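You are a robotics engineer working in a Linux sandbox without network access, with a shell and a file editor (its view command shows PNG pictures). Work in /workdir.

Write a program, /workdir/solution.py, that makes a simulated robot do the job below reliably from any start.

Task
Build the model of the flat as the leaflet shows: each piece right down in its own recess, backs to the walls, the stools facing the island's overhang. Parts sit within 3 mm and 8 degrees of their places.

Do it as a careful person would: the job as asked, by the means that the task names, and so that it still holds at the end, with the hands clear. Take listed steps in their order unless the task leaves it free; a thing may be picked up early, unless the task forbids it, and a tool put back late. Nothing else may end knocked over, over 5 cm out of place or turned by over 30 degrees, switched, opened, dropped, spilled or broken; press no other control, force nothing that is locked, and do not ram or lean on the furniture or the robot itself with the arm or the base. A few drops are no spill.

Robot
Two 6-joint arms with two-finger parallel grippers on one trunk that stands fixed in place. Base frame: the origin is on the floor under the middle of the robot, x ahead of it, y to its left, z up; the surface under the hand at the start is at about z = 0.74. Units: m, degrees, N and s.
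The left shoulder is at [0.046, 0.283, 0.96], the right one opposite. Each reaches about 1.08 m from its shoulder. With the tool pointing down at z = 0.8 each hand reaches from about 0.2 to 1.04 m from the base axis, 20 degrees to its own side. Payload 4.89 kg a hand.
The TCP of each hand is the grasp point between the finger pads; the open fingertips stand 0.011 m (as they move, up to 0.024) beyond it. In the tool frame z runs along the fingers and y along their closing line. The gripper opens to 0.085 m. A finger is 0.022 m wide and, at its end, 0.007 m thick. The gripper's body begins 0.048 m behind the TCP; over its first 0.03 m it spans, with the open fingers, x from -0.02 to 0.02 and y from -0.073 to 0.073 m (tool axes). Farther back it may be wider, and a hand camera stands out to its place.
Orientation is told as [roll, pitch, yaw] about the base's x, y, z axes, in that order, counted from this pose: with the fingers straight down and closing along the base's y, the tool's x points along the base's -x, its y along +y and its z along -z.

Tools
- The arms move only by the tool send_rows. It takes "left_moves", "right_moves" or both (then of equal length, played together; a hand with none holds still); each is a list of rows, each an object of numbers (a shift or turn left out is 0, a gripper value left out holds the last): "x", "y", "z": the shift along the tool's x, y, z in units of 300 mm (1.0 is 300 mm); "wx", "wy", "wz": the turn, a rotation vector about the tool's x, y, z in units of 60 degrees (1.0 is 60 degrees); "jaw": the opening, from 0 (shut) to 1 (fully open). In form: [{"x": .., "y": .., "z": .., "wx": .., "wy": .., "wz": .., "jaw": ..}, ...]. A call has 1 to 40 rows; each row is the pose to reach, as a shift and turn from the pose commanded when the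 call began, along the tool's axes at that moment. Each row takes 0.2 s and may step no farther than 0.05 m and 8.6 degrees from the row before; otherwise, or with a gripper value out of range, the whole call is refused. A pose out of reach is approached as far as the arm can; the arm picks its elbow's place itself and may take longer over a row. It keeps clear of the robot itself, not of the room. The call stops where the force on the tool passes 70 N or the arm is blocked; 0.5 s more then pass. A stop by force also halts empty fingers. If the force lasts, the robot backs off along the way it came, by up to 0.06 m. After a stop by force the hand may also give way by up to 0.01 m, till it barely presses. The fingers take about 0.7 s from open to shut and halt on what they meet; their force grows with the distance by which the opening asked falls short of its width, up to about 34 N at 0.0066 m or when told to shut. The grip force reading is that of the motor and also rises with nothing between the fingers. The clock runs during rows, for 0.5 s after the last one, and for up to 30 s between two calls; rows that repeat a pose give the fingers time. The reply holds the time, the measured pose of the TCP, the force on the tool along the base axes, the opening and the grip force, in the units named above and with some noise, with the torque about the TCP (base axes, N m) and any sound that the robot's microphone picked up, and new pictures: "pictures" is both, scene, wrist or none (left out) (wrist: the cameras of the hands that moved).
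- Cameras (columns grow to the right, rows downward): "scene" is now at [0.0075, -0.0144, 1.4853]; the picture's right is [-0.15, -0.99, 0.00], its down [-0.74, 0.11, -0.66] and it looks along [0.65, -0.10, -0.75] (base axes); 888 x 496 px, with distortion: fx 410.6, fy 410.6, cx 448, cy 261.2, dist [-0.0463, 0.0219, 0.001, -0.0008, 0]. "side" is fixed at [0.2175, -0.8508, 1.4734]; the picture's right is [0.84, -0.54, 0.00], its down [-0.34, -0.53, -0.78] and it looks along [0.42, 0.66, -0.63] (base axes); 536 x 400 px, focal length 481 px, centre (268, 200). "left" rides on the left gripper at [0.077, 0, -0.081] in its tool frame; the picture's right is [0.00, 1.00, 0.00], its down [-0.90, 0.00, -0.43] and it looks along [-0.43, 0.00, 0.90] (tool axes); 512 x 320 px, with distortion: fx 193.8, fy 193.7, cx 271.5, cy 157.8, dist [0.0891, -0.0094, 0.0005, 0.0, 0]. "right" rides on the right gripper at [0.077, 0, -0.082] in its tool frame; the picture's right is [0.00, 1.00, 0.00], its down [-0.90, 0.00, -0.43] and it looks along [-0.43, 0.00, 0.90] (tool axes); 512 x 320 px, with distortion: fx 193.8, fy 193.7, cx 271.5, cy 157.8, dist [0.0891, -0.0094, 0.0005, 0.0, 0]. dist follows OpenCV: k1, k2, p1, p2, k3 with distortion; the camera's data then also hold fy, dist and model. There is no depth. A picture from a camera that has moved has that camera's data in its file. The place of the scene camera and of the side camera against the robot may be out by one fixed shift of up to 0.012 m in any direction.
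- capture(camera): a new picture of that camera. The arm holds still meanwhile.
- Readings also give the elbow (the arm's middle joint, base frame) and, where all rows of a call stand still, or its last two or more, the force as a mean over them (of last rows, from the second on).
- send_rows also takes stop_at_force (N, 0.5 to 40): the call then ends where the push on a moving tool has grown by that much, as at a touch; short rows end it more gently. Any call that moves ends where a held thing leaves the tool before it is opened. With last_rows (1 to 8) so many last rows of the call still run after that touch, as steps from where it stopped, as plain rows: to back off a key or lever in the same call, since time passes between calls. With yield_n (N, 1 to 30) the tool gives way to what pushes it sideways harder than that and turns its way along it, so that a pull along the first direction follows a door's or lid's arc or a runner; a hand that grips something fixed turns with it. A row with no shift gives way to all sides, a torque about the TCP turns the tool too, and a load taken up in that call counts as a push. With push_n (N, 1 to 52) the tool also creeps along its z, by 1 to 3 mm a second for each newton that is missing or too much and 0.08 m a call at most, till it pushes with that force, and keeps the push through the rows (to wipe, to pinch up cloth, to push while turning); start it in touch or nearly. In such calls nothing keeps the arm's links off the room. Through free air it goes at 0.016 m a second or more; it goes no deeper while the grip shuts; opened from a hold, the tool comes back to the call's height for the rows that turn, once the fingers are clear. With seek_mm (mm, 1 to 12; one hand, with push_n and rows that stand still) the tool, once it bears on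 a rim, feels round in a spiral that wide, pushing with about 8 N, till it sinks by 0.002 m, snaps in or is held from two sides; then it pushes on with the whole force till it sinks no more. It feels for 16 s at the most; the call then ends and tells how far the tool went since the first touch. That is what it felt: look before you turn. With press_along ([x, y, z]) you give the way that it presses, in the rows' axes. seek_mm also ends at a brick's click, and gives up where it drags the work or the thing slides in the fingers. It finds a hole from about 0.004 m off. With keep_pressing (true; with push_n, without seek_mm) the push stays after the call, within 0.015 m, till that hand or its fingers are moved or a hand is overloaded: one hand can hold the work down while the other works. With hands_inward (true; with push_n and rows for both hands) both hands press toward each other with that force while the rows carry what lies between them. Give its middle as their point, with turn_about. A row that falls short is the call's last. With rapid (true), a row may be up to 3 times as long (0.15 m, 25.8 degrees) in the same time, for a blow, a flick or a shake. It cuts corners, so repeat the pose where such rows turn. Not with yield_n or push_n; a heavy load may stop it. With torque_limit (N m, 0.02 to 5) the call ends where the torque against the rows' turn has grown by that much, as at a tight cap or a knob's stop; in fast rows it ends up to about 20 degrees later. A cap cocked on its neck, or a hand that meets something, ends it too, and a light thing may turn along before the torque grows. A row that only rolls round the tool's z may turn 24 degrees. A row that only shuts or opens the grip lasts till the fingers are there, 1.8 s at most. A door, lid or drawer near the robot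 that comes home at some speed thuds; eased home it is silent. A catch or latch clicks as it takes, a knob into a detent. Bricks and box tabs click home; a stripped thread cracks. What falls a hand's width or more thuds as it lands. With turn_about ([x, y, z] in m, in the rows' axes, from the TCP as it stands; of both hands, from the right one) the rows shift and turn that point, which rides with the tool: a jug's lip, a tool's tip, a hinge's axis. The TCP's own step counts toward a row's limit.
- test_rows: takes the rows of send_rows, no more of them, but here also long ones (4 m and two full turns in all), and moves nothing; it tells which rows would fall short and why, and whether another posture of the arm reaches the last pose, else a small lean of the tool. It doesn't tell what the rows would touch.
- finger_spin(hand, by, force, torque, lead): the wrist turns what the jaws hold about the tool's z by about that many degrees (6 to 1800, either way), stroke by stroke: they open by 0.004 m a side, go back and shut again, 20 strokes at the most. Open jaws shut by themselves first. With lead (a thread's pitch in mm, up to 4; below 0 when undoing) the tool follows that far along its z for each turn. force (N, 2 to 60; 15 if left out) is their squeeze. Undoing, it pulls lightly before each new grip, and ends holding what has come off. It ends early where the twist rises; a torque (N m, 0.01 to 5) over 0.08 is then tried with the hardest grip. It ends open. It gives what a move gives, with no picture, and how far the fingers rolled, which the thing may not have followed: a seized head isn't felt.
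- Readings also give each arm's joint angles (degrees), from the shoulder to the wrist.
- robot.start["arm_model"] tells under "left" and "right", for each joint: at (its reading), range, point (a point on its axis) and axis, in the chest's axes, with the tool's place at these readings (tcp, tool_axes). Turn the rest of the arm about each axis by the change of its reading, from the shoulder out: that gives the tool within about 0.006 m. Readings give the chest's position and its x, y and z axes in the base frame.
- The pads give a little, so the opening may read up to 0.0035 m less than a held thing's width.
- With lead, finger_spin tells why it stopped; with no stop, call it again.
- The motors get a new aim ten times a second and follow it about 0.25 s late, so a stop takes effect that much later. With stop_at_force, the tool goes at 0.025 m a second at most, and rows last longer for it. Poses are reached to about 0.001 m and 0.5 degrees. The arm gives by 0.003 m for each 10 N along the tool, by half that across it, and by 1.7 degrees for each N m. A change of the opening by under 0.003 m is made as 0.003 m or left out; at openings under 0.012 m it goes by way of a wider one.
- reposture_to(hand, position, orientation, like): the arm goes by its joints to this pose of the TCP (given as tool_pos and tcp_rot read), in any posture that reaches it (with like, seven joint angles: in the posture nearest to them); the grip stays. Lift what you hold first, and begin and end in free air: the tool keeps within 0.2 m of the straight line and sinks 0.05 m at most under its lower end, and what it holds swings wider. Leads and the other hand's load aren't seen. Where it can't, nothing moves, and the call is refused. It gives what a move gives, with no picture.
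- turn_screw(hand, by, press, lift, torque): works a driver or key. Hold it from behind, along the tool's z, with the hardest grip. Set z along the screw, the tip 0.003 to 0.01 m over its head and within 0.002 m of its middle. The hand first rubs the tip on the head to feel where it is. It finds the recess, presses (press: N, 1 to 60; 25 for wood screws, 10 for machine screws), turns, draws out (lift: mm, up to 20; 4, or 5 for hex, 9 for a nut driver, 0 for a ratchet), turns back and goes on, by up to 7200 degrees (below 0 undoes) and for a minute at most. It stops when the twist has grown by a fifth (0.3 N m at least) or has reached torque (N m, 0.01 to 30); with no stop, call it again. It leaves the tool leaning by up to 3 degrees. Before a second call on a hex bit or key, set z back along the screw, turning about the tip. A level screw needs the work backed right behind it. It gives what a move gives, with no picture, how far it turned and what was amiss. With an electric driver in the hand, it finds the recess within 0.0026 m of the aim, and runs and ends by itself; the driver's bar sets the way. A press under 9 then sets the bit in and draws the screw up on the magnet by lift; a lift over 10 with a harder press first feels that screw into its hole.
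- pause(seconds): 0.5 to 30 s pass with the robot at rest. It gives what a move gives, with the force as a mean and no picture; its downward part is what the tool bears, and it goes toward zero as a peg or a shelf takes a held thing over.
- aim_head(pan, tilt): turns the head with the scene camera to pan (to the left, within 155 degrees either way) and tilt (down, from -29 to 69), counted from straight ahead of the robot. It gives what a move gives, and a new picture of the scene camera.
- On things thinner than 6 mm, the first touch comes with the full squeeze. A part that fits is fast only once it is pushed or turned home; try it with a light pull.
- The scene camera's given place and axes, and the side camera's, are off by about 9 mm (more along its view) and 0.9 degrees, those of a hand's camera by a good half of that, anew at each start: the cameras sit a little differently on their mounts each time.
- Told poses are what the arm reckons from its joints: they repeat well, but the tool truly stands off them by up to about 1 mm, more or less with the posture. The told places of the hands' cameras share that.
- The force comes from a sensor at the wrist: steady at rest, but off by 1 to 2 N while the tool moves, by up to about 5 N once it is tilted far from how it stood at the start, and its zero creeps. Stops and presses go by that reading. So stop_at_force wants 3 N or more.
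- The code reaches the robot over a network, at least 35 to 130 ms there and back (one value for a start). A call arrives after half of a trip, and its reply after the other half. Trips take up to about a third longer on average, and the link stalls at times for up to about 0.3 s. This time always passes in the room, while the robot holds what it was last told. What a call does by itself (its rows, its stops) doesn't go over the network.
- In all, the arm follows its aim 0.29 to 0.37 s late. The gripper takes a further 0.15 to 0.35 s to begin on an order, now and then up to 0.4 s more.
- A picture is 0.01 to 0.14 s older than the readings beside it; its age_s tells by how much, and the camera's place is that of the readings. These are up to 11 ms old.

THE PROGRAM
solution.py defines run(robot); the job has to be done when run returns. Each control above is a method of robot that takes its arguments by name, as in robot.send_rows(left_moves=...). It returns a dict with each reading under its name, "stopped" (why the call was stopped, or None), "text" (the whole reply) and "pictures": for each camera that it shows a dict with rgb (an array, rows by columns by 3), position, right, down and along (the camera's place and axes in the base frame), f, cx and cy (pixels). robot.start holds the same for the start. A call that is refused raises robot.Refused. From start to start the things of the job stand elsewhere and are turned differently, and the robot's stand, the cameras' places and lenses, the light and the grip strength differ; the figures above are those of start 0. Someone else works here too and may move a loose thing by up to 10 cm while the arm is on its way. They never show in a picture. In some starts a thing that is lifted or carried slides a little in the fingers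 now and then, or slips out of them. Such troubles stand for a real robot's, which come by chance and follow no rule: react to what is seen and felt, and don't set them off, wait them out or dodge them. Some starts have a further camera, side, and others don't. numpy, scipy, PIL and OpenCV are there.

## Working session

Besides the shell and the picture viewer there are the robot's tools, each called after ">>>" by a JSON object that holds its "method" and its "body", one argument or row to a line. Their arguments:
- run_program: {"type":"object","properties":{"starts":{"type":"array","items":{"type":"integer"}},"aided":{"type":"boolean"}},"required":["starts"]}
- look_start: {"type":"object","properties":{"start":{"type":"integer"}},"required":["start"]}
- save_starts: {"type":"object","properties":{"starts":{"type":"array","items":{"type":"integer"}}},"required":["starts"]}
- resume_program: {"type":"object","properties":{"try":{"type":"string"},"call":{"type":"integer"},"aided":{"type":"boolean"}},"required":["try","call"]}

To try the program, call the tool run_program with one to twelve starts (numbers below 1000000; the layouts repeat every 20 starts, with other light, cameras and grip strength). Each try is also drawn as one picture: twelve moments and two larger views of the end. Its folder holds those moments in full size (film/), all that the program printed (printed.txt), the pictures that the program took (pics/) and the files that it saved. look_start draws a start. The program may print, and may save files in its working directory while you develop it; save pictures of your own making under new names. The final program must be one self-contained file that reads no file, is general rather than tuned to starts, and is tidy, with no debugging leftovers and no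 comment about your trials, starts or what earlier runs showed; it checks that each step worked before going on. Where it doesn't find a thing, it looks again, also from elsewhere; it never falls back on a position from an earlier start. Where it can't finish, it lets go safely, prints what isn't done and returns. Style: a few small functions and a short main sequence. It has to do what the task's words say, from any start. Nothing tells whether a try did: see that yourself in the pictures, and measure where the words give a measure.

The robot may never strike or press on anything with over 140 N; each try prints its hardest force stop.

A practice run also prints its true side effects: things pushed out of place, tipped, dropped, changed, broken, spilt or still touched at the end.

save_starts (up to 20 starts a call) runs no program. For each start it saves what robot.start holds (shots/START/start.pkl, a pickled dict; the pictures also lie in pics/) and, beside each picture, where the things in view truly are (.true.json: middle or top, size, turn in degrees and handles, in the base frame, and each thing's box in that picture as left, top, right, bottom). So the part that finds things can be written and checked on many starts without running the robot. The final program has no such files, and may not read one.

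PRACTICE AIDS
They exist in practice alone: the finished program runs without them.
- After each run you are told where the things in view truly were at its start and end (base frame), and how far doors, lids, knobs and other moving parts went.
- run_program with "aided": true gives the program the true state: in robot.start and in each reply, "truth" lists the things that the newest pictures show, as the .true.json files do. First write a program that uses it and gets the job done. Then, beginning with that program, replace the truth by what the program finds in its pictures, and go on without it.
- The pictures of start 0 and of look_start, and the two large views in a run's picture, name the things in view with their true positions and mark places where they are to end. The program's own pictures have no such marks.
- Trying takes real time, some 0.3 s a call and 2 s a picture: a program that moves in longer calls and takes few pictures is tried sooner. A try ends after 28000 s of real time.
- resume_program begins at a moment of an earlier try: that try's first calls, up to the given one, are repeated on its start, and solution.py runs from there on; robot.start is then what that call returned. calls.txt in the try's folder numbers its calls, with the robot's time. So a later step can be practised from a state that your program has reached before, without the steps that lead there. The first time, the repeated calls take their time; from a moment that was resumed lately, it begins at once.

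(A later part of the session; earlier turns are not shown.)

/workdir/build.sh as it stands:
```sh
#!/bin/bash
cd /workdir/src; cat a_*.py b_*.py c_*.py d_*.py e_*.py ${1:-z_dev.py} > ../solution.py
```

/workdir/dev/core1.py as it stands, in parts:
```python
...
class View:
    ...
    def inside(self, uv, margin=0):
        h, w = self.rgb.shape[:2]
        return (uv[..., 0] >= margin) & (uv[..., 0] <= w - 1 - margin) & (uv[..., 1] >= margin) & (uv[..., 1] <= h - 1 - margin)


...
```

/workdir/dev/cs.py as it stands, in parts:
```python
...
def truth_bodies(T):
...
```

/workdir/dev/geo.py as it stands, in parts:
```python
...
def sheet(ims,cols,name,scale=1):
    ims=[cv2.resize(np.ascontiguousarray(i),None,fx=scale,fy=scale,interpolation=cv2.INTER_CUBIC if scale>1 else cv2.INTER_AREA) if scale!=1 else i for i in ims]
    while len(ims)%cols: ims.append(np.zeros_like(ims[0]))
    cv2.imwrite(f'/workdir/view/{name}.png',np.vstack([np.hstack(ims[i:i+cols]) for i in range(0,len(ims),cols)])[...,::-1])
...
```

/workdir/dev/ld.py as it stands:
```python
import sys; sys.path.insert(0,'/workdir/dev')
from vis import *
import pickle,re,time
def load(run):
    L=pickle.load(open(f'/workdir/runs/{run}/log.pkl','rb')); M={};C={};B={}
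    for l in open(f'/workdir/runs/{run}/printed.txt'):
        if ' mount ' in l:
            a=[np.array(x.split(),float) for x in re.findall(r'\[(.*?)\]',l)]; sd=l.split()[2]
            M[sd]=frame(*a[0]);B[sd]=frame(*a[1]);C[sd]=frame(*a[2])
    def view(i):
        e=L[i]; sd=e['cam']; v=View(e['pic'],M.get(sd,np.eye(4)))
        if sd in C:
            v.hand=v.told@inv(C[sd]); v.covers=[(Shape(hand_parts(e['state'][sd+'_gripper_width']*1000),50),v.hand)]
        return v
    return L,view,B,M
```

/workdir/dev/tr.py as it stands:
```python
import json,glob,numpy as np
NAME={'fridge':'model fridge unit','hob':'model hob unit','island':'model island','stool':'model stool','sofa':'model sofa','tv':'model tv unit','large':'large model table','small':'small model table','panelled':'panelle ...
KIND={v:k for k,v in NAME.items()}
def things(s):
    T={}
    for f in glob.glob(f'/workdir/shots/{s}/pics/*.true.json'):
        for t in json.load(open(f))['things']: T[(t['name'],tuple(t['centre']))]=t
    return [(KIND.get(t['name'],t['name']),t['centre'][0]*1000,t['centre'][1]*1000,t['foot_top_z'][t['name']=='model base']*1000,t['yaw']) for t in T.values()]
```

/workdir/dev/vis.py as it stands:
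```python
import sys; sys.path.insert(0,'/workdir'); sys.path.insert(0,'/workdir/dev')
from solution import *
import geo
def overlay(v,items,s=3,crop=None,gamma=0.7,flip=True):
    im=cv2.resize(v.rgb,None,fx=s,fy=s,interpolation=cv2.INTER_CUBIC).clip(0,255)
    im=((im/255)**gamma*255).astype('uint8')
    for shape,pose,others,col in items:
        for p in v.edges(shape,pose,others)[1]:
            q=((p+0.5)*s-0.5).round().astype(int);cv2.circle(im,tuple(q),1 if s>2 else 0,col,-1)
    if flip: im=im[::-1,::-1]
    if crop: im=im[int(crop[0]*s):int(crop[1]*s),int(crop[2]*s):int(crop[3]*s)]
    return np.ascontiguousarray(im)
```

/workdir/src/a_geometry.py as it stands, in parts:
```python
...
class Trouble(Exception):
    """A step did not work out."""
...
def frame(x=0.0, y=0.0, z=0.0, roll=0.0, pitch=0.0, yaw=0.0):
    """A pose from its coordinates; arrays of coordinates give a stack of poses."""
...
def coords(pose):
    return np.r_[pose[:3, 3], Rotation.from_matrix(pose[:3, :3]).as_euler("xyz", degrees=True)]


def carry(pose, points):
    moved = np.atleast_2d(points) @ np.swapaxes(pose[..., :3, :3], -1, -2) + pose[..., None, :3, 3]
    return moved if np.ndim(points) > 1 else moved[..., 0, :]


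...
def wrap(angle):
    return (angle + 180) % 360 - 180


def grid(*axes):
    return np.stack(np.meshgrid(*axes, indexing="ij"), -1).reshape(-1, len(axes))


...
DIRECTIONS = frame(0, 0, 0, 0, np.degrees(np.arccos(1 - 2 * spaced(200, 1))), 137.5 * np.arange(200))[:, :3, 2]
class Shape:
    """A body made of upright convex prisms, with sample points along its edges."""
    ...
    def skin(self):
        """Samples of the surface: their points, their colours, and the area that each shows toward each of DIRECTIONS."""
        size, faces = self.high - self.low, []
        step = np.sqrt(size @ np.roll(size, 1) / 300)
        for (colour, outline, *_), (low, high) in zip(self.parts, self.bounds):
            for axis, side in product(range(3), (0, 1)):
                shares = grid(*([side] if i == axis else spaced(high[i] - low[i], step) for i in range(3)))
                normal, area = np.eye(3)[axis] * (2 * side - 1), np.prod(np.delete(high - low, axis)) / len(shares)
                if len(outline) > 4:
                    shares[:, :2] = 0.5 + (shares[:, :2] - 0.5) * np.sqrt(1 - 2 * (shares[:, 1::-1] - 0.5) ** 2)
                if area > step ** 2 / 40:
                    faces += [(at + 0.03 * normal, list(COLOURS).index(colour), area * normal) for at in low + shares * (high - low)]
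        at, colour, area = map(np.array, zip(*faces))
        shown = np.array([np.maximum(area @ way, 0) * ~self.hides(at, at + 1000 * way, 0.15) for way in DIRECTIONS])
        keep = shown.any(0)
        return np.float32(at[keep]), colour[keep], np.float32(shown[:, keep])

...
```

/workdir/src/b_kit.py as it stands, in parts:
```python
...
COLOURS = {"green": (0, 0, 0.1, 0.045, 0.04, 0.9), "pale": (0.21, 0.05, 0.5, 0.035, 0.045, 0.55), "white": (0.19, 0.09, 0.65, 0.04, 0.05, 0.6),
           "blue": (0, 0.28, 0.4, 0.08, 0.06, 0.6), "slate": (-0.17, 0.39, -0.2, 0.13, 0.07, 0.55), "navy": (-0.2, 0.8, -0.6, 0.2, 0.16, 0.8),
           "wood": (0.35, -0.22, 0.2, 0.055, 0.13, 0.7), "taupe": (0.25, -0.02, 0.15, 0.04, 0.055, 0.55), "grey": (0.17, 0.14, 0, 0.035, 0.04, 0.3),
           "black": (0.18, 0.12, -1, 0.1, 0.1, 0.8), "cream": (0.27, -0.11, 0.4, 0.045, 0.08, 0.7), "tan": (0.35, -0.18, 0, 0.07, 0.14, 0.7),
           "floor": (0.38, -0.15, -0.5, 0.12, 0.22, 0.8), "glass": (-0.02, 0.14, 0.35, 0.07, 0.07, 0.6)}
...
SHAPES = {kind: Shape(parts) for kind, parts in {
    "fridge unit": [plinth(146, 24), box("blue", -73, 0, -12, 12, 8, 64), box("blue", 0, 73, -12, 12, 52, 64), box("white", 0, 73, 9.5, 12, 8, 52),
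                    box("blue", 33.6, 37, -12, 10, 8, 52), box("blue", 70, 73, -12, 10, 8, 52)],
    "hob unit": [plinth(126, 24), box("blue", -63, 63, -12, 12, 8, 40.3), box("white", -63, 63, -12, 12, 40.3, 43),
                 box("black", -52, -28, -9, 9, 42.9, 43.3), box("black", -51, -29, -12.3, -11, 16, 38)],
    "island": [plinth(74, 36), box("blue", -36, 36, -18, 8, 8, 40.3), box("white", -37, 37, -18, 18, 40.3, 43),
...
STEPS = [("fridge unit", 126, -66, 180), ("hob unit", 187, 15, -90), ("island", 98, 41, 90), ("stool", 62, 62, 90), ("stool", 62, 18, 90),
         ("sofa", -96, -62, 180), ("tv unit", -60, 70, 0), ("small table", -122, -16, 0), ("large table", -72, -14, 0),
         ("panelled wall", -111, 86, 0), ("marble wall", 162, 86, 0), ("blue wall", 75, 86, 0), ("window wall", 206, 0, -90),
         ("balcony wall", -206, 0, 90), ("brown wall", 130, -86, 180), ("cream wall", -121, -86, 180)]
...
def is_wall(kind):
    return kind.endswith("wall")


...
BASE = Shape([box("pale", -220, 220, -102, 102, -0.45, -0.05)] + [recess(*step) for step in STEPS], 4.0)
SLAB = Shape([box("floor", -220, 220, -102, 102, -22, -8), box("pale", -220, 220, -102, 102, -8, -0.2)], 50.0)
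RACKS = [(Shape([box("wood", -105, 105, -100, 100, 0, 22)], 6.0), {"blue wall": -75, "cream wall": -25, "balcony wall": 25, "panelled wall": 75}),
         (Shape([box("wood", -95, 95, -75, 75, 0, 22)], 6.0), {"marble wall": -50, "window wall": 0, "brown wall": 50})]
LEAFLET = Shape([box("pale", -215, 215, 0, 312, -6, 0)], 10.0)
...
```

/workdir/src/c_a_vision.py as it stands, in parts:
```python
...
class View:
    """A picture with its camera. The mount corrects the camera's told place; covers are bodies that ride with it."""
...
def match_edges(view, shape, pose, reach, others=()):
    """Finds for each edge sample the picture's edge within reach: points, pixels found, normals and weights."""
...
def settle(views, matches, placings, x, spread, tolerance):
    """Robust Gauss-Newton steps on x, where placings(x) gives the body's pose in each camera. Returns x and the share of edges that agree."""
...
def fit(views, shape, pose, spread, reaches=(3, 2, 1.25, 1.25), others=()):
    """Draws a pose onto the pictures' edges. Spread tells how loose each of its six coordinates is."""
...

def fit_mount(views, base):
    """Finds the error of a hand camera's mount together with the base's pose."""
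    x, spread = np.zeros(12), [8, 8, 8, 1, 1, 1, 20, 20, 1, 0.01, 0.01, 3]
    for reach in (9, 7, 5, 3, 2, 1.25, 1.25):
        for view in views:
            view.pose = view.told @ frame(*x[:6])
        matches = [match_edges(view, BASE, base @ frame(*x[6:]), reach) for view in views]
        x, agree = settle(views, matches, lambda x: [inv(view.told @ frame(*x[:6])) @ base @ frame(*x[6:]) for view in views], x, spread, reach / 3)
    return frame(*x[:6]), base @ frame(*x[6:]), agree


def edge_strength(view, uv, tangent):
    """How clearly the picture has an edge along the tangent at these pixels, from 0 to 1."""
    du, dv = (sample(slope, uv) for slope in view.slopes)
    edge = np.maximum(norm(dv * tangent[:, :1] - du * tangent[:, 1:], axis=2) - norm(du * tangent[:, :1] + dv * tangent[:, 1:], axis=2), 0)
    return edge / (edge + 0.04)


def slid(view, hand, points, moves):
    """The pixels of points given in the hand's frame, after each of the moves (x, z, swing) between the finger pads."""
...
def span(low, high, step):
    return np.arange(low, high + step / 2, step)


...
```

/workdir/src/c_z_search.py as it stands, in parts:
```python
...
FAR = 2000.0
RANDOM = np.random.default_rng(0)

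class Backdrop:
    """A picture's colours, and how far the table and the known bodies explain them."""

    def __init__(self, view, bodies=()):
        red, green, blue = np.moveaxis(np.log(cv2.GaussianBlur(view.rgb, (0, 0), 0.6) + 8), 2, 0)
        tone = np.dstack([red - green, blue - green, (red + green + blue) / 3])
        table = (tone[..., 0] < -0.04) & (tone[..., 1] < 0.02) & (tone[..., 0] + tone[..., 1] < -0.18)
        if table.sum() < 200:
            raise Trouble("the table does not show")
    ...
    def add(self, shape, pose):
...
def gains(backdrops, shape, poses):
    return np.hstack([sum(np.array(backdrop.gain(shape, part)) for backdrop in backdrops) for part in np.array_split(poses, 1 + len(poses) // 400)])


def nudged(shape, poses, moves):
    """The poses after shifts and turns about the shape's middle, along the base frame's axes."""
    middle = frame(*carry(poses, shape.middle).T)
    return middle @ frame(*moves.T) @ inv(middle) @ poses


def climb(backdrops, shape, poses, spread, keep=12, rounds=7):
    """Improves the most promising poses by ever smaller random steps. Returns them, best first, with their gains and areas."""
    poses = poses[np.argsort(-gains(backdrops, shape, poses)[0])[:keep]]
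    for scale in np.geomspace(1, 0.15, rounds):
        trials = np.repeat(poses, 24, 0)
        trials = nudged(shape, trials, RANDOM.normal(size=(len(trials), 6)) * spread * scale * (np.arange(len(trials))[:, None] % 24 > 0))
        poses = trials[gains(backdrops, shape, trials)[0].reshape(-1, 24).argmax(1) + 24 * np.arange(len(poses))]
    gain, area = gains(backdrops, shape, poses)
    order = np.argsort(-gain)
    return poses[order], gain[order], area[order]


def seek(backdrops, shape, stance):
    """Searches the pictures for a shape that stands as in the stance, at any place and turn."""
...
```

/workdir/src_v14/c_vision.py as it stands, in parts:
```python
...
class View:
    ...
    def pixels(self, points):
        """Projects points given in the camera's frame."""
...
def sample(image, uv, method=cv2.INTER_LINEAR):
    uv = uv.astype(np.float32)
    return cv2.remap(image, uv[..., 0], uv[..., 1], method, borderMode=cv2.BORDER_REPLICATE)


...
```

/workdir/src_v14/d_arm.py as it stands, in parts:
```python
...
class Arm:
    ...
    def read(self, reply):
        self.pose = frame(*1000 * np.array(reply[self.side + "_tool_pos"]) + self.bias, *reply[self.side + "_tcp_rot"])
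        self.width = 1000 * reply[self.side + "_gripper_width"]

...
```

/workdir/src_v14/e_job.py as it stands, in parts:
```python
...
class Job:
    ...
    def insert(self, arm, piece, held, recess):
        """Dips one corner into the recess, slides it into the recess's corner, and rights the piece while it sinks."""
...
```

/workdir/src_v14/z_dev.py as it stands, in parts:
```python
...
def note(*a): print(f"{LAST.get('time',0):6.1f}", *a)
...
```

```bash
cd /workdir; python - <<'E'
p='src/c_a_vision.py'; s=open(p).read()
a=s.index('def fit_mount'); b=s.index('def edge_strength')
s=s[:a]+s[b:]
open(p,'w').write(s)
p='src/c_z_search.py'; s=open(p).read()
s+='''def fit_mount(views, base):
    """Finds the error of a hand camera's mount together with the base's pose."""
    def placings(x):
        return [inv(view.told @ frame(*x[:6])) @ base @ frame(*x[6:]) for view in views]

    matches, x = [], np.zeros(12)
    for view in views:
        pose = climb([Backdrop(view)], BOARD, base @ frame(*grid(span(-40, 40, 8), span(-40, 40, 8), [-8, 0, 8], [0], [0], [-3, 0, 3]).T), [4, 4, 4, 0.5, 0.5, 1], rounds=10)[0][0]
        matches.append(match_edges(view, BASE, fit([view], BASE, pose, [3, 3, 3, 1, 1, 1])[0], 1.25))
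    for tolerance in (30, 5, 1, 0.6, 0.4, 0.4):
        x, agree = settle(views, matches, placings, x, [8, 8, 8, 1, 1, 1, 20, 20, 1, 0.01, 0.01, 3], tolerance)
        if tolerance <= 1:
            for view in views:
                view.pose = view.told @ frame(*x[:6])
            matches = [match_edges(view, BASE, base @ frame(*x[6:]), 1.5) for view in views]
    return frame(*x[:6]), base @ frame(*x[6:]), agree


'''
open(p,'w').write(s)
p='src/b_kit.py'; s=open(p).read()
s=s.replace('RACKS = [','BOARD = Shape(BASE.parts + SLAB.parts, 6.0)\nRACKS = [')
open(p,'w').write(s)
E
./build.sh; dev/go <<'E'
import tr
for s in (1,2,4,5,6,7,8,9):
    L,view,B,M=load(f'014_start{s}'); v=View(L[0]['pic']); b=Backdrop(v)
    base=seek([b],BOARD,frame(z=762))[0]; b.add(BOARD,base)
    leaf=climb([b],LEAFLET,base@frame(*grid(span(-200,200,20),span(110,330,20),[-22],[62],[0],[0]).T),[10,10,0,0,0,0])[0][0]
    leaf2,ag=fit([v],LEAFLET,leaf,[30,30,1,1,0.1,0.1],(10,6,4,2),[(SLAB,base)])
    print(s,[np.round(x[1:]) for x in tr.things(s) if x[0]=='base'],'leaf',coords(inv(base)@leaf)[:2],coords(inv(base)@leaf2),round(ag,2))
    for sd,r in (('left',range(1,5)),('right',range(5,9))):
        vs=[view(i) for i in r]
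        for v in vs: v.pose=v.told
        t=time.time(); m,b2,ag=fit_mount(vs,base)
        print('  ',sd,coords(m),coords(b2)[[0,1,2,5]],round(ag,2),'old',coords(M[sd])[:3],round(time.time()-t,1))
E
```

```text
1 [array([ 680., -103.,  762.,  -91.])] leaf [-17.64 112.94] [-20.18 114.72 -21.27  58.28  -0.06   0.04] 0.34
   left [ 0.71 -2.11  2.97 -0.05 -0.37  0.04] [ 680.21 -102.4   761.9   -90.76] 0.99 old [ 0.72 -2.12  2.97] 1.6
   right [ 8.81 -0.63  3.17 -0.11  0.33 -0.16] [ 681.72 -103.51  761.27  -90.93] 0.98 old [ 8.66 -0.65  3.14] 1.6
2 [array([ 644., -149.,  762.,  -86.])] leaf [ 12.33 182.16] [ 22.58 178.65 -29.43  62.06   0.06  -0.03] 0.32
   left [ 2.31  0.82  5.18  0.28 -0.32  0.31] [ 644.67 -148.24  762.42  -86.49] 0.98 old [2.32 0.81 5.18] 1.5
   right [-1.98  0.08 -8.72 -0.12  0.1   0.08] [ 643.47 -149.67  761.47  -86.32] 0.98 old [-1.98  0.08 -8.75] 1.6
4 [array([ 679., -244.,  762.,  -89.])] leaf [ 17.3 163. ] [ 12.72 159.39 -28.7   62.57   0.1   -0.08] 0.69
   left [-2.97  0.61 -1.94  0.17  0.14  0.59] [ 680.02 -244.3   762.86  -89.46] 0.79 old [-2.85  0.55 -1.95] 1.5
   right [ 1.12 -3.65  1.72  0.05 -0.34  0.18] [ 679.15 -245.01  761.96  -89.37] 0.96 old [ 1.08 -3.63  1.66] 1.6
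5 [array([ 624., -309.,  762.,  -88.])] leaf [ 33.68 174.92] [ 43.42 175.64 -23.09  58.2   -0.06   0.07] 0.33
   left [-0.01 -5.   -1.54 -0.21 -0.53 -0.58] [ 624.54 -308.24  762.43  -87.48] 0.98 old [ 0.   -5.01 -1.54] 1.6
   right [-4.82 -2.22 -9.02 -0.23 -0.14 -0.34] [ 624.07 -309.73  761.8   -87.7 ] 0.92 old [-4.85 -2.2  -9.04] 1.6
6 [array([673., -99., 762., -87.])] leaf [ 93.11 138.31] [ 84.12 135.76 -25.37  62.62   0.05  -0.  ] 0.43
   left [ 7.91 -4.41 -6.09  0.07  0.05  0.19] [672.86 -99.54 761.92 -87.59] 0.97 old [ 7.93 -4.42 -6.1 ] 1.6
   right [-0.01  0.25  5.05 -0.59  0.17 -0.08] [671.53 -98.42 761.06 -87.39] 0.98 old [-0.01  0.21  5.07] 1.7
7 [array([ 531., -146.,  762.,  -91.])] leaf [ -9.92 146.69] [-13.36 137.97 -38.46  59.69   0.01   0.  ] 0.58
   left [ 3.17 -0.38 10.44  0.12  0.49 -0.18] [ 531.64 -147.68  762.09  -90.81] 0.98 old [5.84 0.14 9.99] 1.6
   right [ 1.08 -0.63 15.11 -0.2   0.33  0.2 ] [ 529.59 -145.26  762.05  -90.67] 0.98 old [-4.1  -4.89 12.18] 1.6
8 [array([ 609., -246.,  762.,  -90.])] leaf [-45.51 194.37] [-41.54 197.17 -21.52  54.34  -0.01   0.04] 0.25
   left [3.01 1.67 5.05 0.2  0.36 0.12] [ 608.56 -246.6   761.99  -90.21] 0.97 old [3.02 1.67 5.04] 1.7
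   right [ -4.59  -7.32 -12.48  -0.22   0.01   0.05] [ 608.92 -244.92  761.54  -90.43] 0.97 old [ -4.81  -7.1  -10.39] 1.6
9 [array([ 549., -153.,  762.,  -88.])] leaf [  3.65 108.35] [ 12.36 110.99 -17.96  60.14   0.06  -0.02] 0.69
   left [ 1.47 -0.22 12.84 -1.17  0.04  0.3 ] [ 551.46 -152.57  763.44  -87.98] 0.89 old [4.34 4.78 2.4 ] 1.6
   right [ 2.93 -0.51 -4.06 -0.02  0.57 -0.14] [ 549.78 -154.93  761.81  -88.08] 0.95 old [-0.02 -3.52 -6.17] 1.6
```

```bash
cd /workdir; python - <<'E'
s=open('dev/ld.py').read()
s=s.replace("    def view(i):","    try: M,B=pickle.load(open(f'/workdir/runs/{run}/mounts.pkl','rb'))\n    except FileNotFoundError: pass\n    def view(i):")
open('dev/ld.py','w').write(s)
E
dev/go <<'E'
for s in (1,2,4,5,6,7,8,9):
    L,view,B,M=load(f'014_start{s}'); v=View(L[0]['pic']); b=Backdrop(v)
    base=seek([b],BOARD,frame(z=762))[0]
    for sd,r in (('left',range(1,5)),('right',range(5,9))):
        vs=[view(i) for i in r]
        for v in vs: v.pose=v.told
        M[sd],B[sd],ag=fit_mount(vs,base)
    pickle.dump((M,B),open(f'runs/014_start{s}/mounts.pkl','wb'))
L,view,B,M=load('014_start4')
vs=[view(i) for i in range(1,9)]
p=B['right']@frame(12,160,-22,62)
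p,ag=fit(vs,LEAFLET,p,[30,30,10,3,0.1,2],(10,6,4,2),[(SLAB,B['right'])]); print(coords(inv(B['right'])@p),ag)
geo.sheet([overlay(v,[(LEAFLET,p,[],(255,0,0))],1) for v in vs]+[overlay(view(0),[(LEAFLET,p,[],(255,0,0))],1,flip=False)[:320,200:712]],3,'leaf')
E
```

```text
[  2.22 158.25 -21.74  53.48   2.67  -1.44] 0.5348033727984397
```

View /workdir/view/leaf.png

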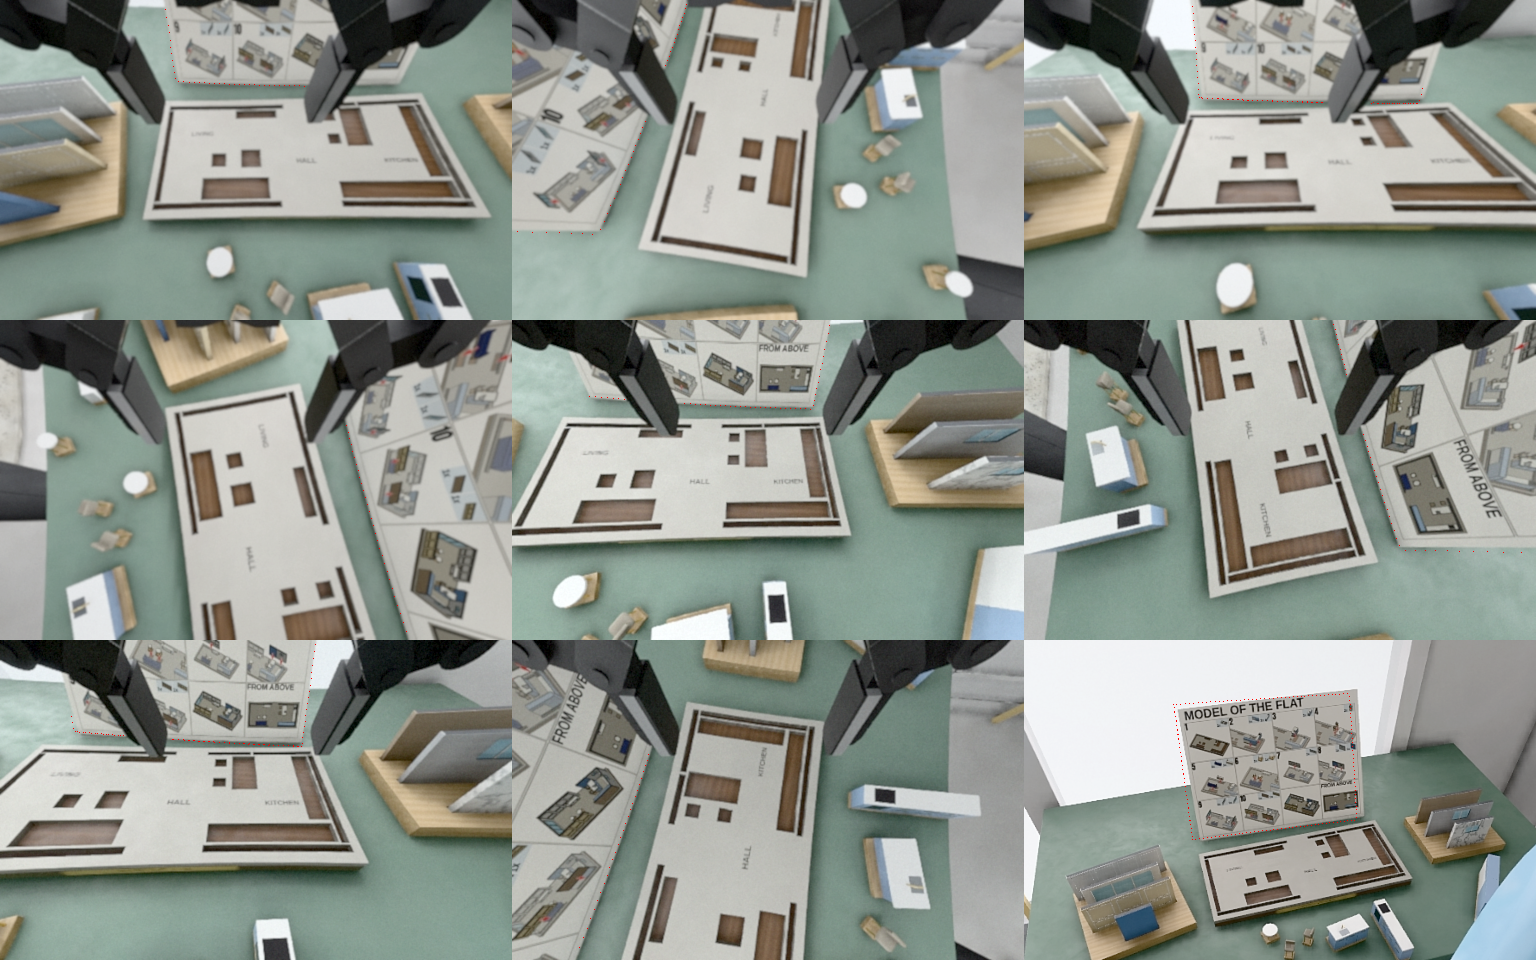

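```bash
cd /workdir; cat >> src/c_z_search.py <<'E'
def identify(backdrops, sought):
    """Finds the sought things, given as {name: (shape, stance)}, the clearest first. Returns {name: pose} for those that show."""
    guesses, found = {name: seek(backdrops, *sought[name]) for name in sought}, {}
    while guesses:
        name = max(guesses, key=lambda name: guesses[name][1] * guesses[name][2])
        shape, (pose, gain, share) = sought[name][0], guesses.pop(name)
        note("   found", getattr(name, "kind", name), coords(pose).round(), round(gain), round(share, 2))
        if gain < 40 or share < 0.35:
            continue
        found[name] = pose
        for backdrop in backdrops:
            backdrop.add(shape, pose)
        for other, (pose, gain, _) in guesses.items():
            if gains(backdrops, sought[other][0], pose[None])[0, 0] < 0.9 * gain:
                guesses[other] = seek(backdrops, *sought[other])
    return found


E
./build.sh; cat > dev/t2.py <<'E'
from ld import *
import tr, solution
solution.note=lambda *a:None
def moved(parts,x,y,z): return [(c,o+[x,y],z0+z,z1+z,r) for c,o,z0,z1,r in parts]
RK=[Shape(r.parts+sum((moved(SHAPES[k].parts,0,y,12) for k,y in w.items()),[]),6) for r,w in RACKS]
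for s in (1,2,4,5,6,7,8,9):
    L,view,B,M=load(f'014_start{s}'); t=time.time(); base=B['right']; T=tr.things(s)
    b=Backdrop(view(0)); b0=seek([b],BOARD,frame(z=762))[0]; b.add(BOARD,b0)
    leaf=base@inv(b0)@climb([b],LEAFLET,b0@frame(*grid(span(-200,200,20),span(110,330,20),[-22],[62],[0],[0]).T),[10,10,0,0,0,0])[0][0]
    bs=[Backdrop(view(i),[(BOARD,base),(LEAFLET,leaf)]) for i in (2,4,6,8,1,5)]
    sought={(k,i):(SHAPES[k],frame(z=740)) for i,(k,*_) in enumerate(STEPS) if not is_wall(k)}
    sought.update({(n,0):(RK[i],frame(z=740)) for i,n in enumerate(('cream','window'))})
    rec={}; solution.note=lambda _,n,c,g,q: rec.__setitem__(n,(g,q))
    F=identify(bs,sought); o=[]
    for n in sought:
        if n not in F: o.append(f'{n[0][:6]} MISSING {rec[n]}'); continue
        c=coords(F[n]@frame(y=-25*(n[0]=='cream'))); cand=[x for x in T if x[0]==n[0].split()[0]]
        if not cand: o.append(f'{n[0]} notruth'); continue
        x=min(cand,key=lambda x:np.hypot(x[1]-c[0],x[2]-c[1])); dy=wrap(c[5]-x[4])
        if 'table' in n[0]: dy=(dy+45)%90-45
        o.append(f'{n[0][:5]} {np.hypot(x[1]-c[0],x[2]-c[1]):.0f}/{dy:.0f} q{rec[n][1]}')
    print(s,f'{time.time()-t:.0f}s','; '.join(o))
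E
python dev/t2.py
```

```text
Still running in the background as job /tmp/bash_jobs.1000/31d76d00188f (pid 3484).
```

```bash
cat /tmp/bash_jobs.1000/31d76d00188f/stdout; top -bn1 | head -12
```

```text
top - 13:01:28 up  2:34,  0 users,  load average: 1.03, 0.96, 0.61
Tasks: 82 total, 2 running, 80 sleep, 0 d-sleep, 0 stopped, 0 zombie
%Cpu(s): 50.0 us,  0.0 sy,  0.0 ni, 50.0 id,  0.0 wa,  0.0 hi,  0.0 si,  0.0 st 
MiB Mem :   3984.7 total,   3123.2 free,    792.6 used,    291.5 buff/cache     
MiB Swap:      0.0 total,      0.0 free,      0.0 used.   3192.1 avail Mem 

  PID USER      PR  NI    VIRT    RES    SHR S  %CPU  %MEM     TIME+ COMMAND
 3490 agent     20   0  899160 528984  49480 R  99.2  13.0   9:56.93 python3.13
 2573 root      20   0       0      0      0 I   5.0   0.0   0:07.48 kdamond.0
    1 root      10 -10   65532  13352   9968 S   0.0   0.3   0:22.96 process_a+
    2 root      20   0       0      0      0 S   0.0   0.0   0:00.00 kthreadd
    3 root      20   0       0      0      0 S   0.0   0.0   0:00.00 pool_work+
```

```bash
cd /workdir; kill -- -$(cat /tmp/bash_jobs.1000/31d76d00188f/pid); python - <<'E'
p='src/c_z_search.py'; s=open(p).read()
a=s.index('class Backdrop'); b=s.index('def nudged')
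s=s[:a]+'''def likeness(rgb):
    """How much each pixel looks like each of COLOURS, from 0 to 1."""
    red, green, blue = np.moveaxis(np.log(cv2.GaussianBlur(rgb, (0, 0), 0.6) + 8), 2, 0)
    tone = np.dstack([red - green, blue - green, (red + green + blue) / 3])
    table = (tone[..., 0] < -0.04) & (tone[..., 1] < 0.02) & (tone[..., 0] + tone[..., 1] < -0.18)
    if table.sum() < 200:
        raise Trouble("the table does not show")
    palette = np.float32(list(COLOURS.values()))
    a, b, shade = (tone[..., i, None] - np.median(tone[table, i]) - palette[:, i] for i in range(3))
    misfit = np.square(a / palette[:, 3]) + np.square(b / palette[:, 4]) + np.square(np.maximum(shade / 0.2, -shade / palette[:, 5]))
    return 1 / (1 + np.square(misfit / 6))


class Backdrop:
    """A picture without distortion, and how far the table and the known bodies explain its colours."""

    def __init__(self, view, bodies=()):
        size = view.rgb.shape[:2]
        self.pose, self.lens = view.pose, np.r_[np.c_[np.diag(view.focal), view.centre + 0.5], [[0, 0, 1]]]
        self.rays = np.dstack([(np.indices(size)[::-1].transpose(1, 2, 0) - view.centre) / view.focal, np.ones(size)])
        uv = view.pixels(self.rays)
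        self.likeness = likeness(sample(view.rgb, uv))
        self.explained = self.likeness[..., 0].copy()
        table = cv2.erode(np.uint8(cv2.blur(self.explained, (3, 3)) > 0.6), np.ones((5, 5)))
        table = cv2.fillConvexPoly(table, cv2.convexHull(cv2.findNonZero(table)), 1) if table.any() else table
        self.inside = np.pad(((uv > 0) & (uv < np.array(size[::-1]) - 1)).all(2)[1:-1, 1:-1], 1)
        self.depth = np.float32(FAR * self.inside * cv2.dilate(table, np.ones((5, 5))))
        for shape, pose in [*view.covers, *bodies]:
            self.add(shape, pose)

    def add(self, shape, pose):
        back = inv(pose) @ self.pose
        corners = carry(inv(back), shape.corners) @ self.lens.T
        uv = corners[:, :2] / np.maximum(corners[:, 2:], 1)
        (left, top), (right, bottom) = np.clip([uv.min(0), uv.max(0) + 2], 0, self.depth.shape[::-1]).astype(int)
        region = np.s_[top:bottom, left:right]
        depth = self.depth[region]
        if depth.size:
            entries = FAR * shape.entries(back[:3, 3], carry(back, FAR * self.rays[region]), 0.15).reshape(*depth.shape, -1)
            colour = np.array([list(COLOURS).index(part[0]) for part in shape.parts])[entries.argmin(2)]
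            front = self.inside[region] & (entries.min(2) < np.where(depth > 0, depth, FAR))
            depth[front] = entries.min(2)[front]
            self.explained[region][front] = np.take_along_axis(self.likeness[region], colour[..., None], 2)[front, 0]

    def gain(self, shape, poses, stride):
        """For each pose, how many more pixels the shape explains there, and how many it covers."""
        at, colour, shown = (values[..., ::stride] for values in shape.skin)
        local, (rows, columns) = inv(self.pose) @ poses, self.depth.shape
        x, y, z = np.float32(self.lens @ local[:, :3]).transpose(1, 0, 2) @ at
        z = np.maximum(z, 20)
        pixel = np.clip(y / z, 0, rows - 1).astype(np.int32) * columns + np.clip(x / z, 0, columns - 1).astype(np.int32)
        area = shown[((inv(local)[:, :3, 3] - shape.middle) @ DIRECTIONS.T).argmax(1)] * (z - 2 < self.depth.take(pixel)) / z ** 2
        gain = area * (self.likeness.take(pixel * len(COLOURS) + colour) - self.explained.take(pixel))
        return np.array([gain.sum(1), area.sum(1)]) * stride * self.lens[0, 0] ** 2

    def spots(self, shape, height, step):
        """Grid cells at this height that lie behind unexplained pixels of the shape's colours."""
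        like = self.likeness[..., np.unique(shape.skin[1])].max(2) - self.explained
        rays = self.rays[cv2.erode(np.uint8((like > 0.4) & (self.depth > 160)), np.ones((2, 2))) > 0] @ self.pose[:3, :3].T
        rays, eye = rays[rays[:, 2] < -0.3], self.pose[:3, 3]
        return np.unique(np.rint((eye + rays * (height - eye[2]) / rays[:, 2:])[:, :2] / step), axis=0)


def gains(backdrops, shape, poses, stride=1):
    return np.hstack([sum(backdrop.gain(shape, part, stride) for backdrop in backdrops) for part in np.array_split(poses, 1 + len(poses) // (100 * stride))])


'''+s[b:]
a=s.index('def climb'); b=s.index('def fit_mount')
s=s[:a]+'''def climb(backdrops, shape, poses, spread, keep=16, rounds=8):
    """Improves the most promising poses by ever smaller random steps. Returns the best, its gain and the gain's share of its area."""
    if len(poses) > 200:
        poses = poses[np.argsort(-gains(backdrops, shape, poses, 7)[0])[:200]]
    merit = gains(backdrops, shape, poses)[0]
    for scale, count in zip(np.geomspace(1, 0.12, rounds), np.geomspace(keep, 2, rounds)):
        trials = np.repeat(poses[np.argsort(-merit)[:round(count)]], 24, 0)
        trials = nudged(shape, trials, RANDOM.normal(size=(len(trials), 6)) * spread * scale * (np.arange(len(trials))[:, None] % 24 > 0))
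        gain, area = gains(backdrops, shape, trials)
        best = gain.reshape(-1, 24).argmax(1) + np.arange(0, len(trials), 24)
        poses, merit = trials[best], gain[best]
    return trials[gain.argmax()], gain.max(), gain.max() / (area[gain.argmax()] + 10)


def seek(backdrops, shape, stance):
    """Searches the pictures for a shape that stands as in the stance, at any place and turn."""
    step, middle = 3 + norm(shape.high[:2] - shape.low[:2]) / 18, carry(stance, shape.middle)
    cells, votes = np.unique(np.vstack([backdrop.spots(shape, middle[2], step) for backdrop in backdrops]), axis=0, return_counts=True)
    if not len(cells):
        return stance, 0.0, 0.0
    x, y = np.repeat(step * cells[np.argsort(-votes * RANDOM.uniform(size=len(votes)))[:700]], 10, 0).T
    poses = frame(x, y, 0, 0, 0, 36 * (np.arange(len(x)) + RANDOM.uniform(size=len(x)))) @ frame(*-middle[:2]) @ stance
    pose = climb(backdrops, shape, poses, [step, step, 0, 0, 0, 10])[0]
    turned = nudged(shape, np.array(4 * [pose]), grid([0], [0], [0], [0], [0], [0, 90, 180, 270]))
    return climb(backdrops, shape, turned, [step / 2, step / 2, 0, 0, 0, 5], 4)


'''+s[b:]
s=s.replace("rounds=10)[0][0]","rounds=12)[0]")
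open(p,'w').write(s)
p='src/a_geometry.py'; s=open(p).read()
s=s.replace("return np.float32(at[keep]), colour[keep], np.float32(shown[:, keep])","return np.float32(np.insert(at[keep], 3, 1, 1).T), np.int32(colour[keep]), np.float32(shown[:, keep])")
s=s.replace("their points, their colours","their homogeneous points as columns, their colours")
open(p,'w').write(s)
E
sed -i 's/\[10,10,0,0,0,0\])\[0\]\[0\]/[10,10,0,0,0,0])[0]/' dev/t2.py; ./build.sh; timeout 550 python -u dev/t2.py
```

```text
1 8s fridge MISSING (0, np.float64(0.0)); hob u 2/-1 q0.88; islan 2/2 q0.89; stool 1/94 q0.8; stool 1/-0 q0.77; sofa 2/-0 q0.88; tv uni MISSING (129, np.float64(0.32)); small 0/-2 q0.84; large 0/-15 q0.73; cream 8/2 q0.84; windo 1/-1 q0.83
2 5s fridg 2/-1 q0.94; hob u 3/-0 q0.88; islan 1/1 q0.86; stool 1/2 q0.76; stool 0/10 q0.76; sofa 3/179 q0.86; tv uni MISSING (885, np.float64(0.35)); small 1/5 q0.88; large 2/0 q0.9; cream 6/-0 q0.88; windo 1/-1 q0.78
4 8s fridg 1/0 q0.96; hob u 1/0 q0.81; islan 1/-0 q0.88; stool 2/4 q0.79; stool 3/9 q0.79; sofa MISSING (2, np.float64(0.09)); tv un 422/-90 q0.72; small 3/-0 q0.87; large 1/-3 q0.86; cream 7/-4 q0.86; windo 2/1 q0.84
5 7s fridg 1/-0 q0.93; hob u 0/0 q0.87; islan 1/1 q0.89; stool 0/6 q0.76; stool 0/3 q0.78; sofa 1/-0 q0.81; tv un 1143/93 q0.49; small 0/2 q0.83; large 1/-7 q0.8; cream 6/-1 q0.84; windo 1/-0 q0.84
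6 6s fridg 690/15 q0.56; hob u 1/-0 q0.92; islan 1/-1 q0.88; stool 1/-2 q0.78; stool 1/4 q0.79; sofa 1/-0 q0.86; tv un 439/-34 q0.76; small 2/-5 q0.85; large 1/0 q0.89; cream 2/-3 q0.76; windo 3/-1 q0.83
7 6s fridg 7/-7 q0.8; hob u 1/-0 q0.89; islan 2/-1 q0.84; stool 1/5 q0.72; stool 2/-4 q0.73; sofa 1/-180 q0.9; tv uni MISSING (686, np.float64(0.22)); small 2/-6 q0.86; large 2/-2 q0.87; cream 1/2 q0.84; windo 1/1 q0.85
8 5s fridg 2/-2 q0.87; hob u 2/-0 q0.79; islan 1/0 q0.84; stool 1/6 q0.75; stool 0/6 q0.76; sofa 2/1 q0.77; tv un 1120/-84 q0.68; small 1/-1 q0.83; large 1/1 q0.87; cream 4/0 q0.83; windo 2/-2 q0.8
9 7s fridg 3/0 q0.92; hob un MISSING (2, np.float64(0.03)); islan 1/1 q0.87; stool 3/-8 q0.77; stool 2/4 q0.78; sofa 3/0 q0.83; tv uni MISSING (135, np.float64(0.06)); small 1/-3 q0.86; large 3/7 q0.75; cream 7/-0 q0.83; windo 2/0 q0.81
```

```bash
cd /workdir; python - <<'E'
p='src/c_z_search.py'; s=open(p).read()
s=s.replace("self.rays[region]), 0.15).reshape","self.rays[region]), margin).reshape")
s=s.replace('''        back = inv(pose) @ self.pose
        corners = carry(inv(back), shape.corners) @ self.lens.T
''','''        """Draws a body in. The leaflet's drawings could pass for anything, so it is left out together with a margin."""
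        back, margin = inv(pose) @ self.pose, 14 if shape is LEAFLET else 0.15
        corners = carry(inv(back), grid(*zip(shape.low - margin, shape.high + margin))) @ self.lens.T
''')
s=s.replace("depth[front] = entries.min(2)[front]","depth[front] = 1 if shape is LEAFLET else entries.min(2)[front]")
open(p,'w').write(s)
E
./build.sh; cat >> dev/cs.py <<'E'
def events(run,word):
    out=[];pic=0;kind=None
    for l in open(f'/workdir/runs/{run}/printed.txt'):
        w=l.split()
        if w and w[0]=='pic': pic=int(w[1])
        m=re.search(r' grip (.*?) (left|right)',l)
        if m: kind=m.group(1)
        if len(w)>1 and w[1]==word: out.append((pic,kind,l))
    return out
def moved(parts,x,y,z): return [(c,o+[x,y],z0+z,z1+z,r) for c,o,z0,z1,r in parts]
def context(L,i,base):
    T={}
    for e in L[:i+1]:
        for t in e['truth'] or []:
            if t['name']!='model stool': T[t['name']]=t
    Bs,W=truth_bodies(list(T.values())+[t for t in L[i]['truth'] if t['name']=='model stool'])
    _,W0=truth_bodies([t for e in L[:9] for t in e['truth']])
    Bs=[b for b in Bs if b[0] not in('base','slab')]+[('rack',RACKS[0][0],W0['cream wall']@frame(y=25,z=-12)),('rack',RACKS[1][0],W0['window wall']@frame(z=-12)),('board',BOARD,base),('leaf',LEAFLET,base@frame(0,150,-22,60))]
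    return Bs
E
cat > dev/t3.py <<'E'
from cs import *
rng=np.random.default_rng(1)
for s in (1,2,4,5,6,7,8,9):
    run=f'014_start{s}'; L,view,B,M=load(run); o=[]
    for i,kind,l in events(run,'track'):
        if is_wall(kind) or kind.endswith('table'): continue
        v=view(i); Bs=context(L,i,B[L[i]['cam']])
        me=min((b for b in Bs if b[0]==kind),key=lambda b:norm((b[2]-v.hand)[:2,3]),default=None)
        if me is None or norm((me[2]-v.hand)[:2,3])>45: continue
        others=[b[1:] for b in Bs if b is not me]; bd=Backdrop(v,others); shape=me[1]; R=[]
        for turn in ((0,90,180,270) if kind=='stool' else (0,180)):
            p0=me[2]@frame(*rng.normal(size=2)*3,0,0,0,turn+rng.normal()*5)
            p,g,q=climb([bd],shape,p0[None],[3,3,0,0,0,5],2,10)
            p2,ag=fit([v],shape,p,[2,2,0.2,0.05,0.05,3],(2,1.25,1.25),others)
            g2,a2=gains([bd],shape,p2[None])[:,0]
            R.append((g,q,ag,g2,coords(inv(me[2])@p),coords(inv(me[2])@p2)))
        o.append(f'{kind[:5]} q{R[0][1]:.2f} a{R[0][2]:.2f} dg{max(r[0] for r in R[1:])/R[0][0]-1:+.2f} da{max(r[2] for r in R[1:])-R[0][2]:+.2f} e{norm(R[0][4][:2]):.1f},{R[0][4][5]:.0f}>{norm(R[0][5][:2]):.1f},{R[0][5][5]:.0f}')
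    print(s,' | '.join(o))
E
timeout 550 python -u dev/t3.py
```

```text
1 fridg q0.87 a0.90 dg-0.01 da-0.56 e2.4,1>1.8,-0 | fridg q0.88 a0.86 dg-0.06 da-0.30 e2.5,1>1.7,-0 | hob u q0.74 a0.98 dg-0.20 da-0.12 e2.2,-0>1.7,-0 | hob u q0.80 a0.93 dg-0.23 da-0.13 e2.5,0>1.8,-0 | islan q0.88 a0.93 dg-0.10 da-0.15 e1.8,1>2.2,0 | islan q0.87 a0.83 dg-0.12 da-0.18 e1.1,0>2.0,0 | stool q0.73 a0.76 dg-0.05 da-0.02 e1.7,2>1.9,2 | stool q0.70 a0.74 dg-0.05 da-0.03 e1.8,-1>1.9,-0 | stool q0.65 a0.76 dg-0.05 da-0.11 e1.5,-0>1.3,-1 | stool q0.59 a0.64 dg-0.07 da+0.10 e1.4,-1>1.3,-1 | sofa q0.81 a0.61 dg-0.09 da-0.14 e1.7,0>1.4,0 | sofa q0.81 a0.78 dg-0.16 da-0.32 e0.7,0>0.4,0 | tv un q0.79 a0.91 dg-0.13 da-0.01 e0.9,1>0.8,0 | tv un q0.82 a0.96 dg-0.15 da-0.04 e0.7,-0>0.6,0
2 fridg q0.82 a0.44 dg+0.01 da+0.45 e10.1,2>8.6,1 | fridg q0.90 a0.98 dg+0.09 da-0.28 e3.9,-1>1.4,0 | hob u q0.76 a0.99 dg-0.21 da-0.16 e1.9,-0>1.5,-0 | hob u q0.80 a0.92 dg-0.24 da-0.14 e2.0,0>1.3,-0 | islan q0.85 a0.84 dg-0.23 da-0.03 e2.4,3>1.3,1 | stool q0.72 a0.60 dg-0.04 da+0.04 e1.4,-9>0.6,-7 | stool q0.71 a0.81 dg-0.02 da-0.02 e1.3,-2>1.2,-0 | stool q0.72 a0.80 dg-0.02 da-0.02 e1.5,5>1.1,3 | stool q0.68 a0.79 dg-0.00 da-0.11 e1.5,2>1.3,-0
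4 fridg q0.96 a0.82 dg+0.06 da+0.10 e2.3,-0>2.9,-0 | fridg q0.95 a0.72 dg+0.09 da-0.02 e3.2,-1>2.9,-0 | hob u q0.67 a0.99 dg-0.06 da-0.13 e1.1,-0>0.5,-0 | hob u q0.74 a0.92 dg-0.11 da-0.15 e1.1,-1>0.8,-0 | islan q0.89 a0.92 dg-0.13 da-0.17 e1.3,-1>1.2,-1 | islan q0.90 a0.93 dg-0.11 da-0.23 e1.0,-1>1.6,-1 | stool q0.71 a0.80 dg-0.01 da-0.08 e1.9,-5>0.7,-3 | stool q0.67 a0.78 dg-0.03 da+0.04 e0.8,1>1.1,0 | stool q0.70 a0.81 dg+0.04 da-0.04 e0.6,-0>0.7,0 | stool q0.65 a0.73 dg-0.03 da+0.02 e0.4,5>0.6,4 | sofa q0.75 a0.77 dg-0.06 da-0.19 e1.1,4>0.1,0 | sofa q0.85 a0.71 dg-0.17 da-0.28 e0.6,-0>0.7,-0 | tv un q0.85 a0.89 dg-0.14 da-0.03 e0.1,-1>0.9,-0 | tv un q0.87 a0.97 dg-0.17 da-0.05 e1.2,-1>0.7,0
5 fridg q0.95 a0.91 dg+0.06 da-0.01 e3.1,-0>1.3,-1 | fridg q0.94 a0.91 dg+0.09 da-0.64 e2.9,-1>1.6,-1 | hob u q0.83 a0.81 dg-0.20 da-0.04 e0.4,0>0.3,-0 | hob u q0.77 a0.86 dg-0.10 da-0.08 e1.8,-2>0.4,-0 | islan q0.87 a0.90 dg-0.12 da-0.21 e2.3,-0>1.6,-0 | islan q0.88 a0.91 dg-0.10 da-0.23 e1.1,-3>1.7,-0 | stool q0.73 a0.61 dg-0.02 da+0.07 e2.2,10>1.1,9 | stool q0.73 a0.78 dg+0.00 da+0.06 e1.0,1>0.8,0 | stool q0.70 a0.69 dg+0.03 da-0.11 e0.8,7>1.1,6 | stool q0.66 a0.77 dg-0.00 da-0.07 e1.0,0>1.1,-0 | sofa q0.75 a0.60 dg-0.05 da-0.11 e2.1,6>1.2,1 | sofa q0.90 a0.83 dg-0.19 da-0.35 e1.8,0>1.0,-0 | tv un q0.88 a0.73 dg-0.02 da-0.04 e1.2,-0>1.4,0 | tv un q0.86 a0.90 dg-0.05 da-0.05 e1.3,-1>1.2,0
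6 fridg q0.93 a0.98 dg+0.06 da-0.01 e1.0,-1>1.2,-0 | fridg q0.92 a0.98 dg+0.08 da-0.28 e0.2,-1>1.2,-0 | hob u q0.74 a0.98 dg-0.20 da-0.15 e2.0,-1>1.1,-0 | hob u q0.80 a0.89 dg-0.23 da-0.16 e2.1,0>1.5,0 | islan q0.87 a0.92 dg-0.12 da-0.12 e2.0,-1>1.4,0 | islan q0.84 a0.80 dg-0.09 da-0.15 e3.1,-0>1.6,0 | stool q0.66 a0.76 dg+0.03 da-0.06 e2.3,9>1.7,7 | stool q0.67 a0.74 dg-0.00 da-0.04 e2.5,1>2.4,0 | stool q0.69 a0.82 dg+0.02 da-0.13 e2.0,7>2.2,5 | stool q0.66 a0.83 dg+0.00 da-0.13 e3.0,0>1.8,-0 | sofa q0.89 a0.79 dg+0.03 da-0.32 e2.8,-0>2.1,0 | sofa q0.91 a0.85 dg+0.19 da-0.28 e1.9,0>1.8,0 | tv un q0.79 a0.92 dg-0.01 da-0.02 e1.7,-0>0.2,-0 | tv un q0.80 a0.81 dg-0.18 da-0.05 e0.7,-0>0.2,-0
7 fridg q0.86 a0.82 dg-0.05 da+0.15 e1.3,1>0.5,1 | fridg q0.91 a0.63 dg-0.08 da+0.07 e3.3,1>2.3,0 | hob u q0.73 a0.98 dg-0.20 da-0.22 e1.8,-0>1.7,0 | hob u q0.78 a0.62 dg-0.23 da-0.10 e0.3,-0>0.1,-1
8 fridg q0.60 a0.81 dg-0.05 da+0.13 e2.5,-1>1.4,-1 | fridg q0.58 a0.80 dg-0.05 da+0.05 e2.3,-0>1.6,-1 | hob u q0.63 a0.99 dg-0.04 da-0.11 e3.8,0>2.0,0 | hob u q0.69 a0.96 dg-0.08 da-0.09 e2.0,2>2.3,0 | islan q0.82 a0.75 dg-0.11 da-0.17 e2.5,1>2.5,0 | islan q0.86 a0.91 dg-0.11 da-0.30 e2.2,-0>1.8,0 | stool q0.75 a0.76 dg-0.07 da-0.06 e1.1,0>1.2,0 | stool q0.63 a0.82 dg-0.06 da-0.08 e2.0,-4>1.6,-1 | stool q0.75 a0.68 dg-0.06 da+0.07 e2.0,-2>2.0,-1 | stool q0.74 a0.92 dg-0.05 da-0.12 e2.1,1>1.8,-0
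9 fridg q0.85 a0.50 dg-0.06 da+0.29 e4.6,1>2.0,0 | fridg q0.90 a0.92 dg+0.09 da-0.07 e3.3,1>1.8,-0
```

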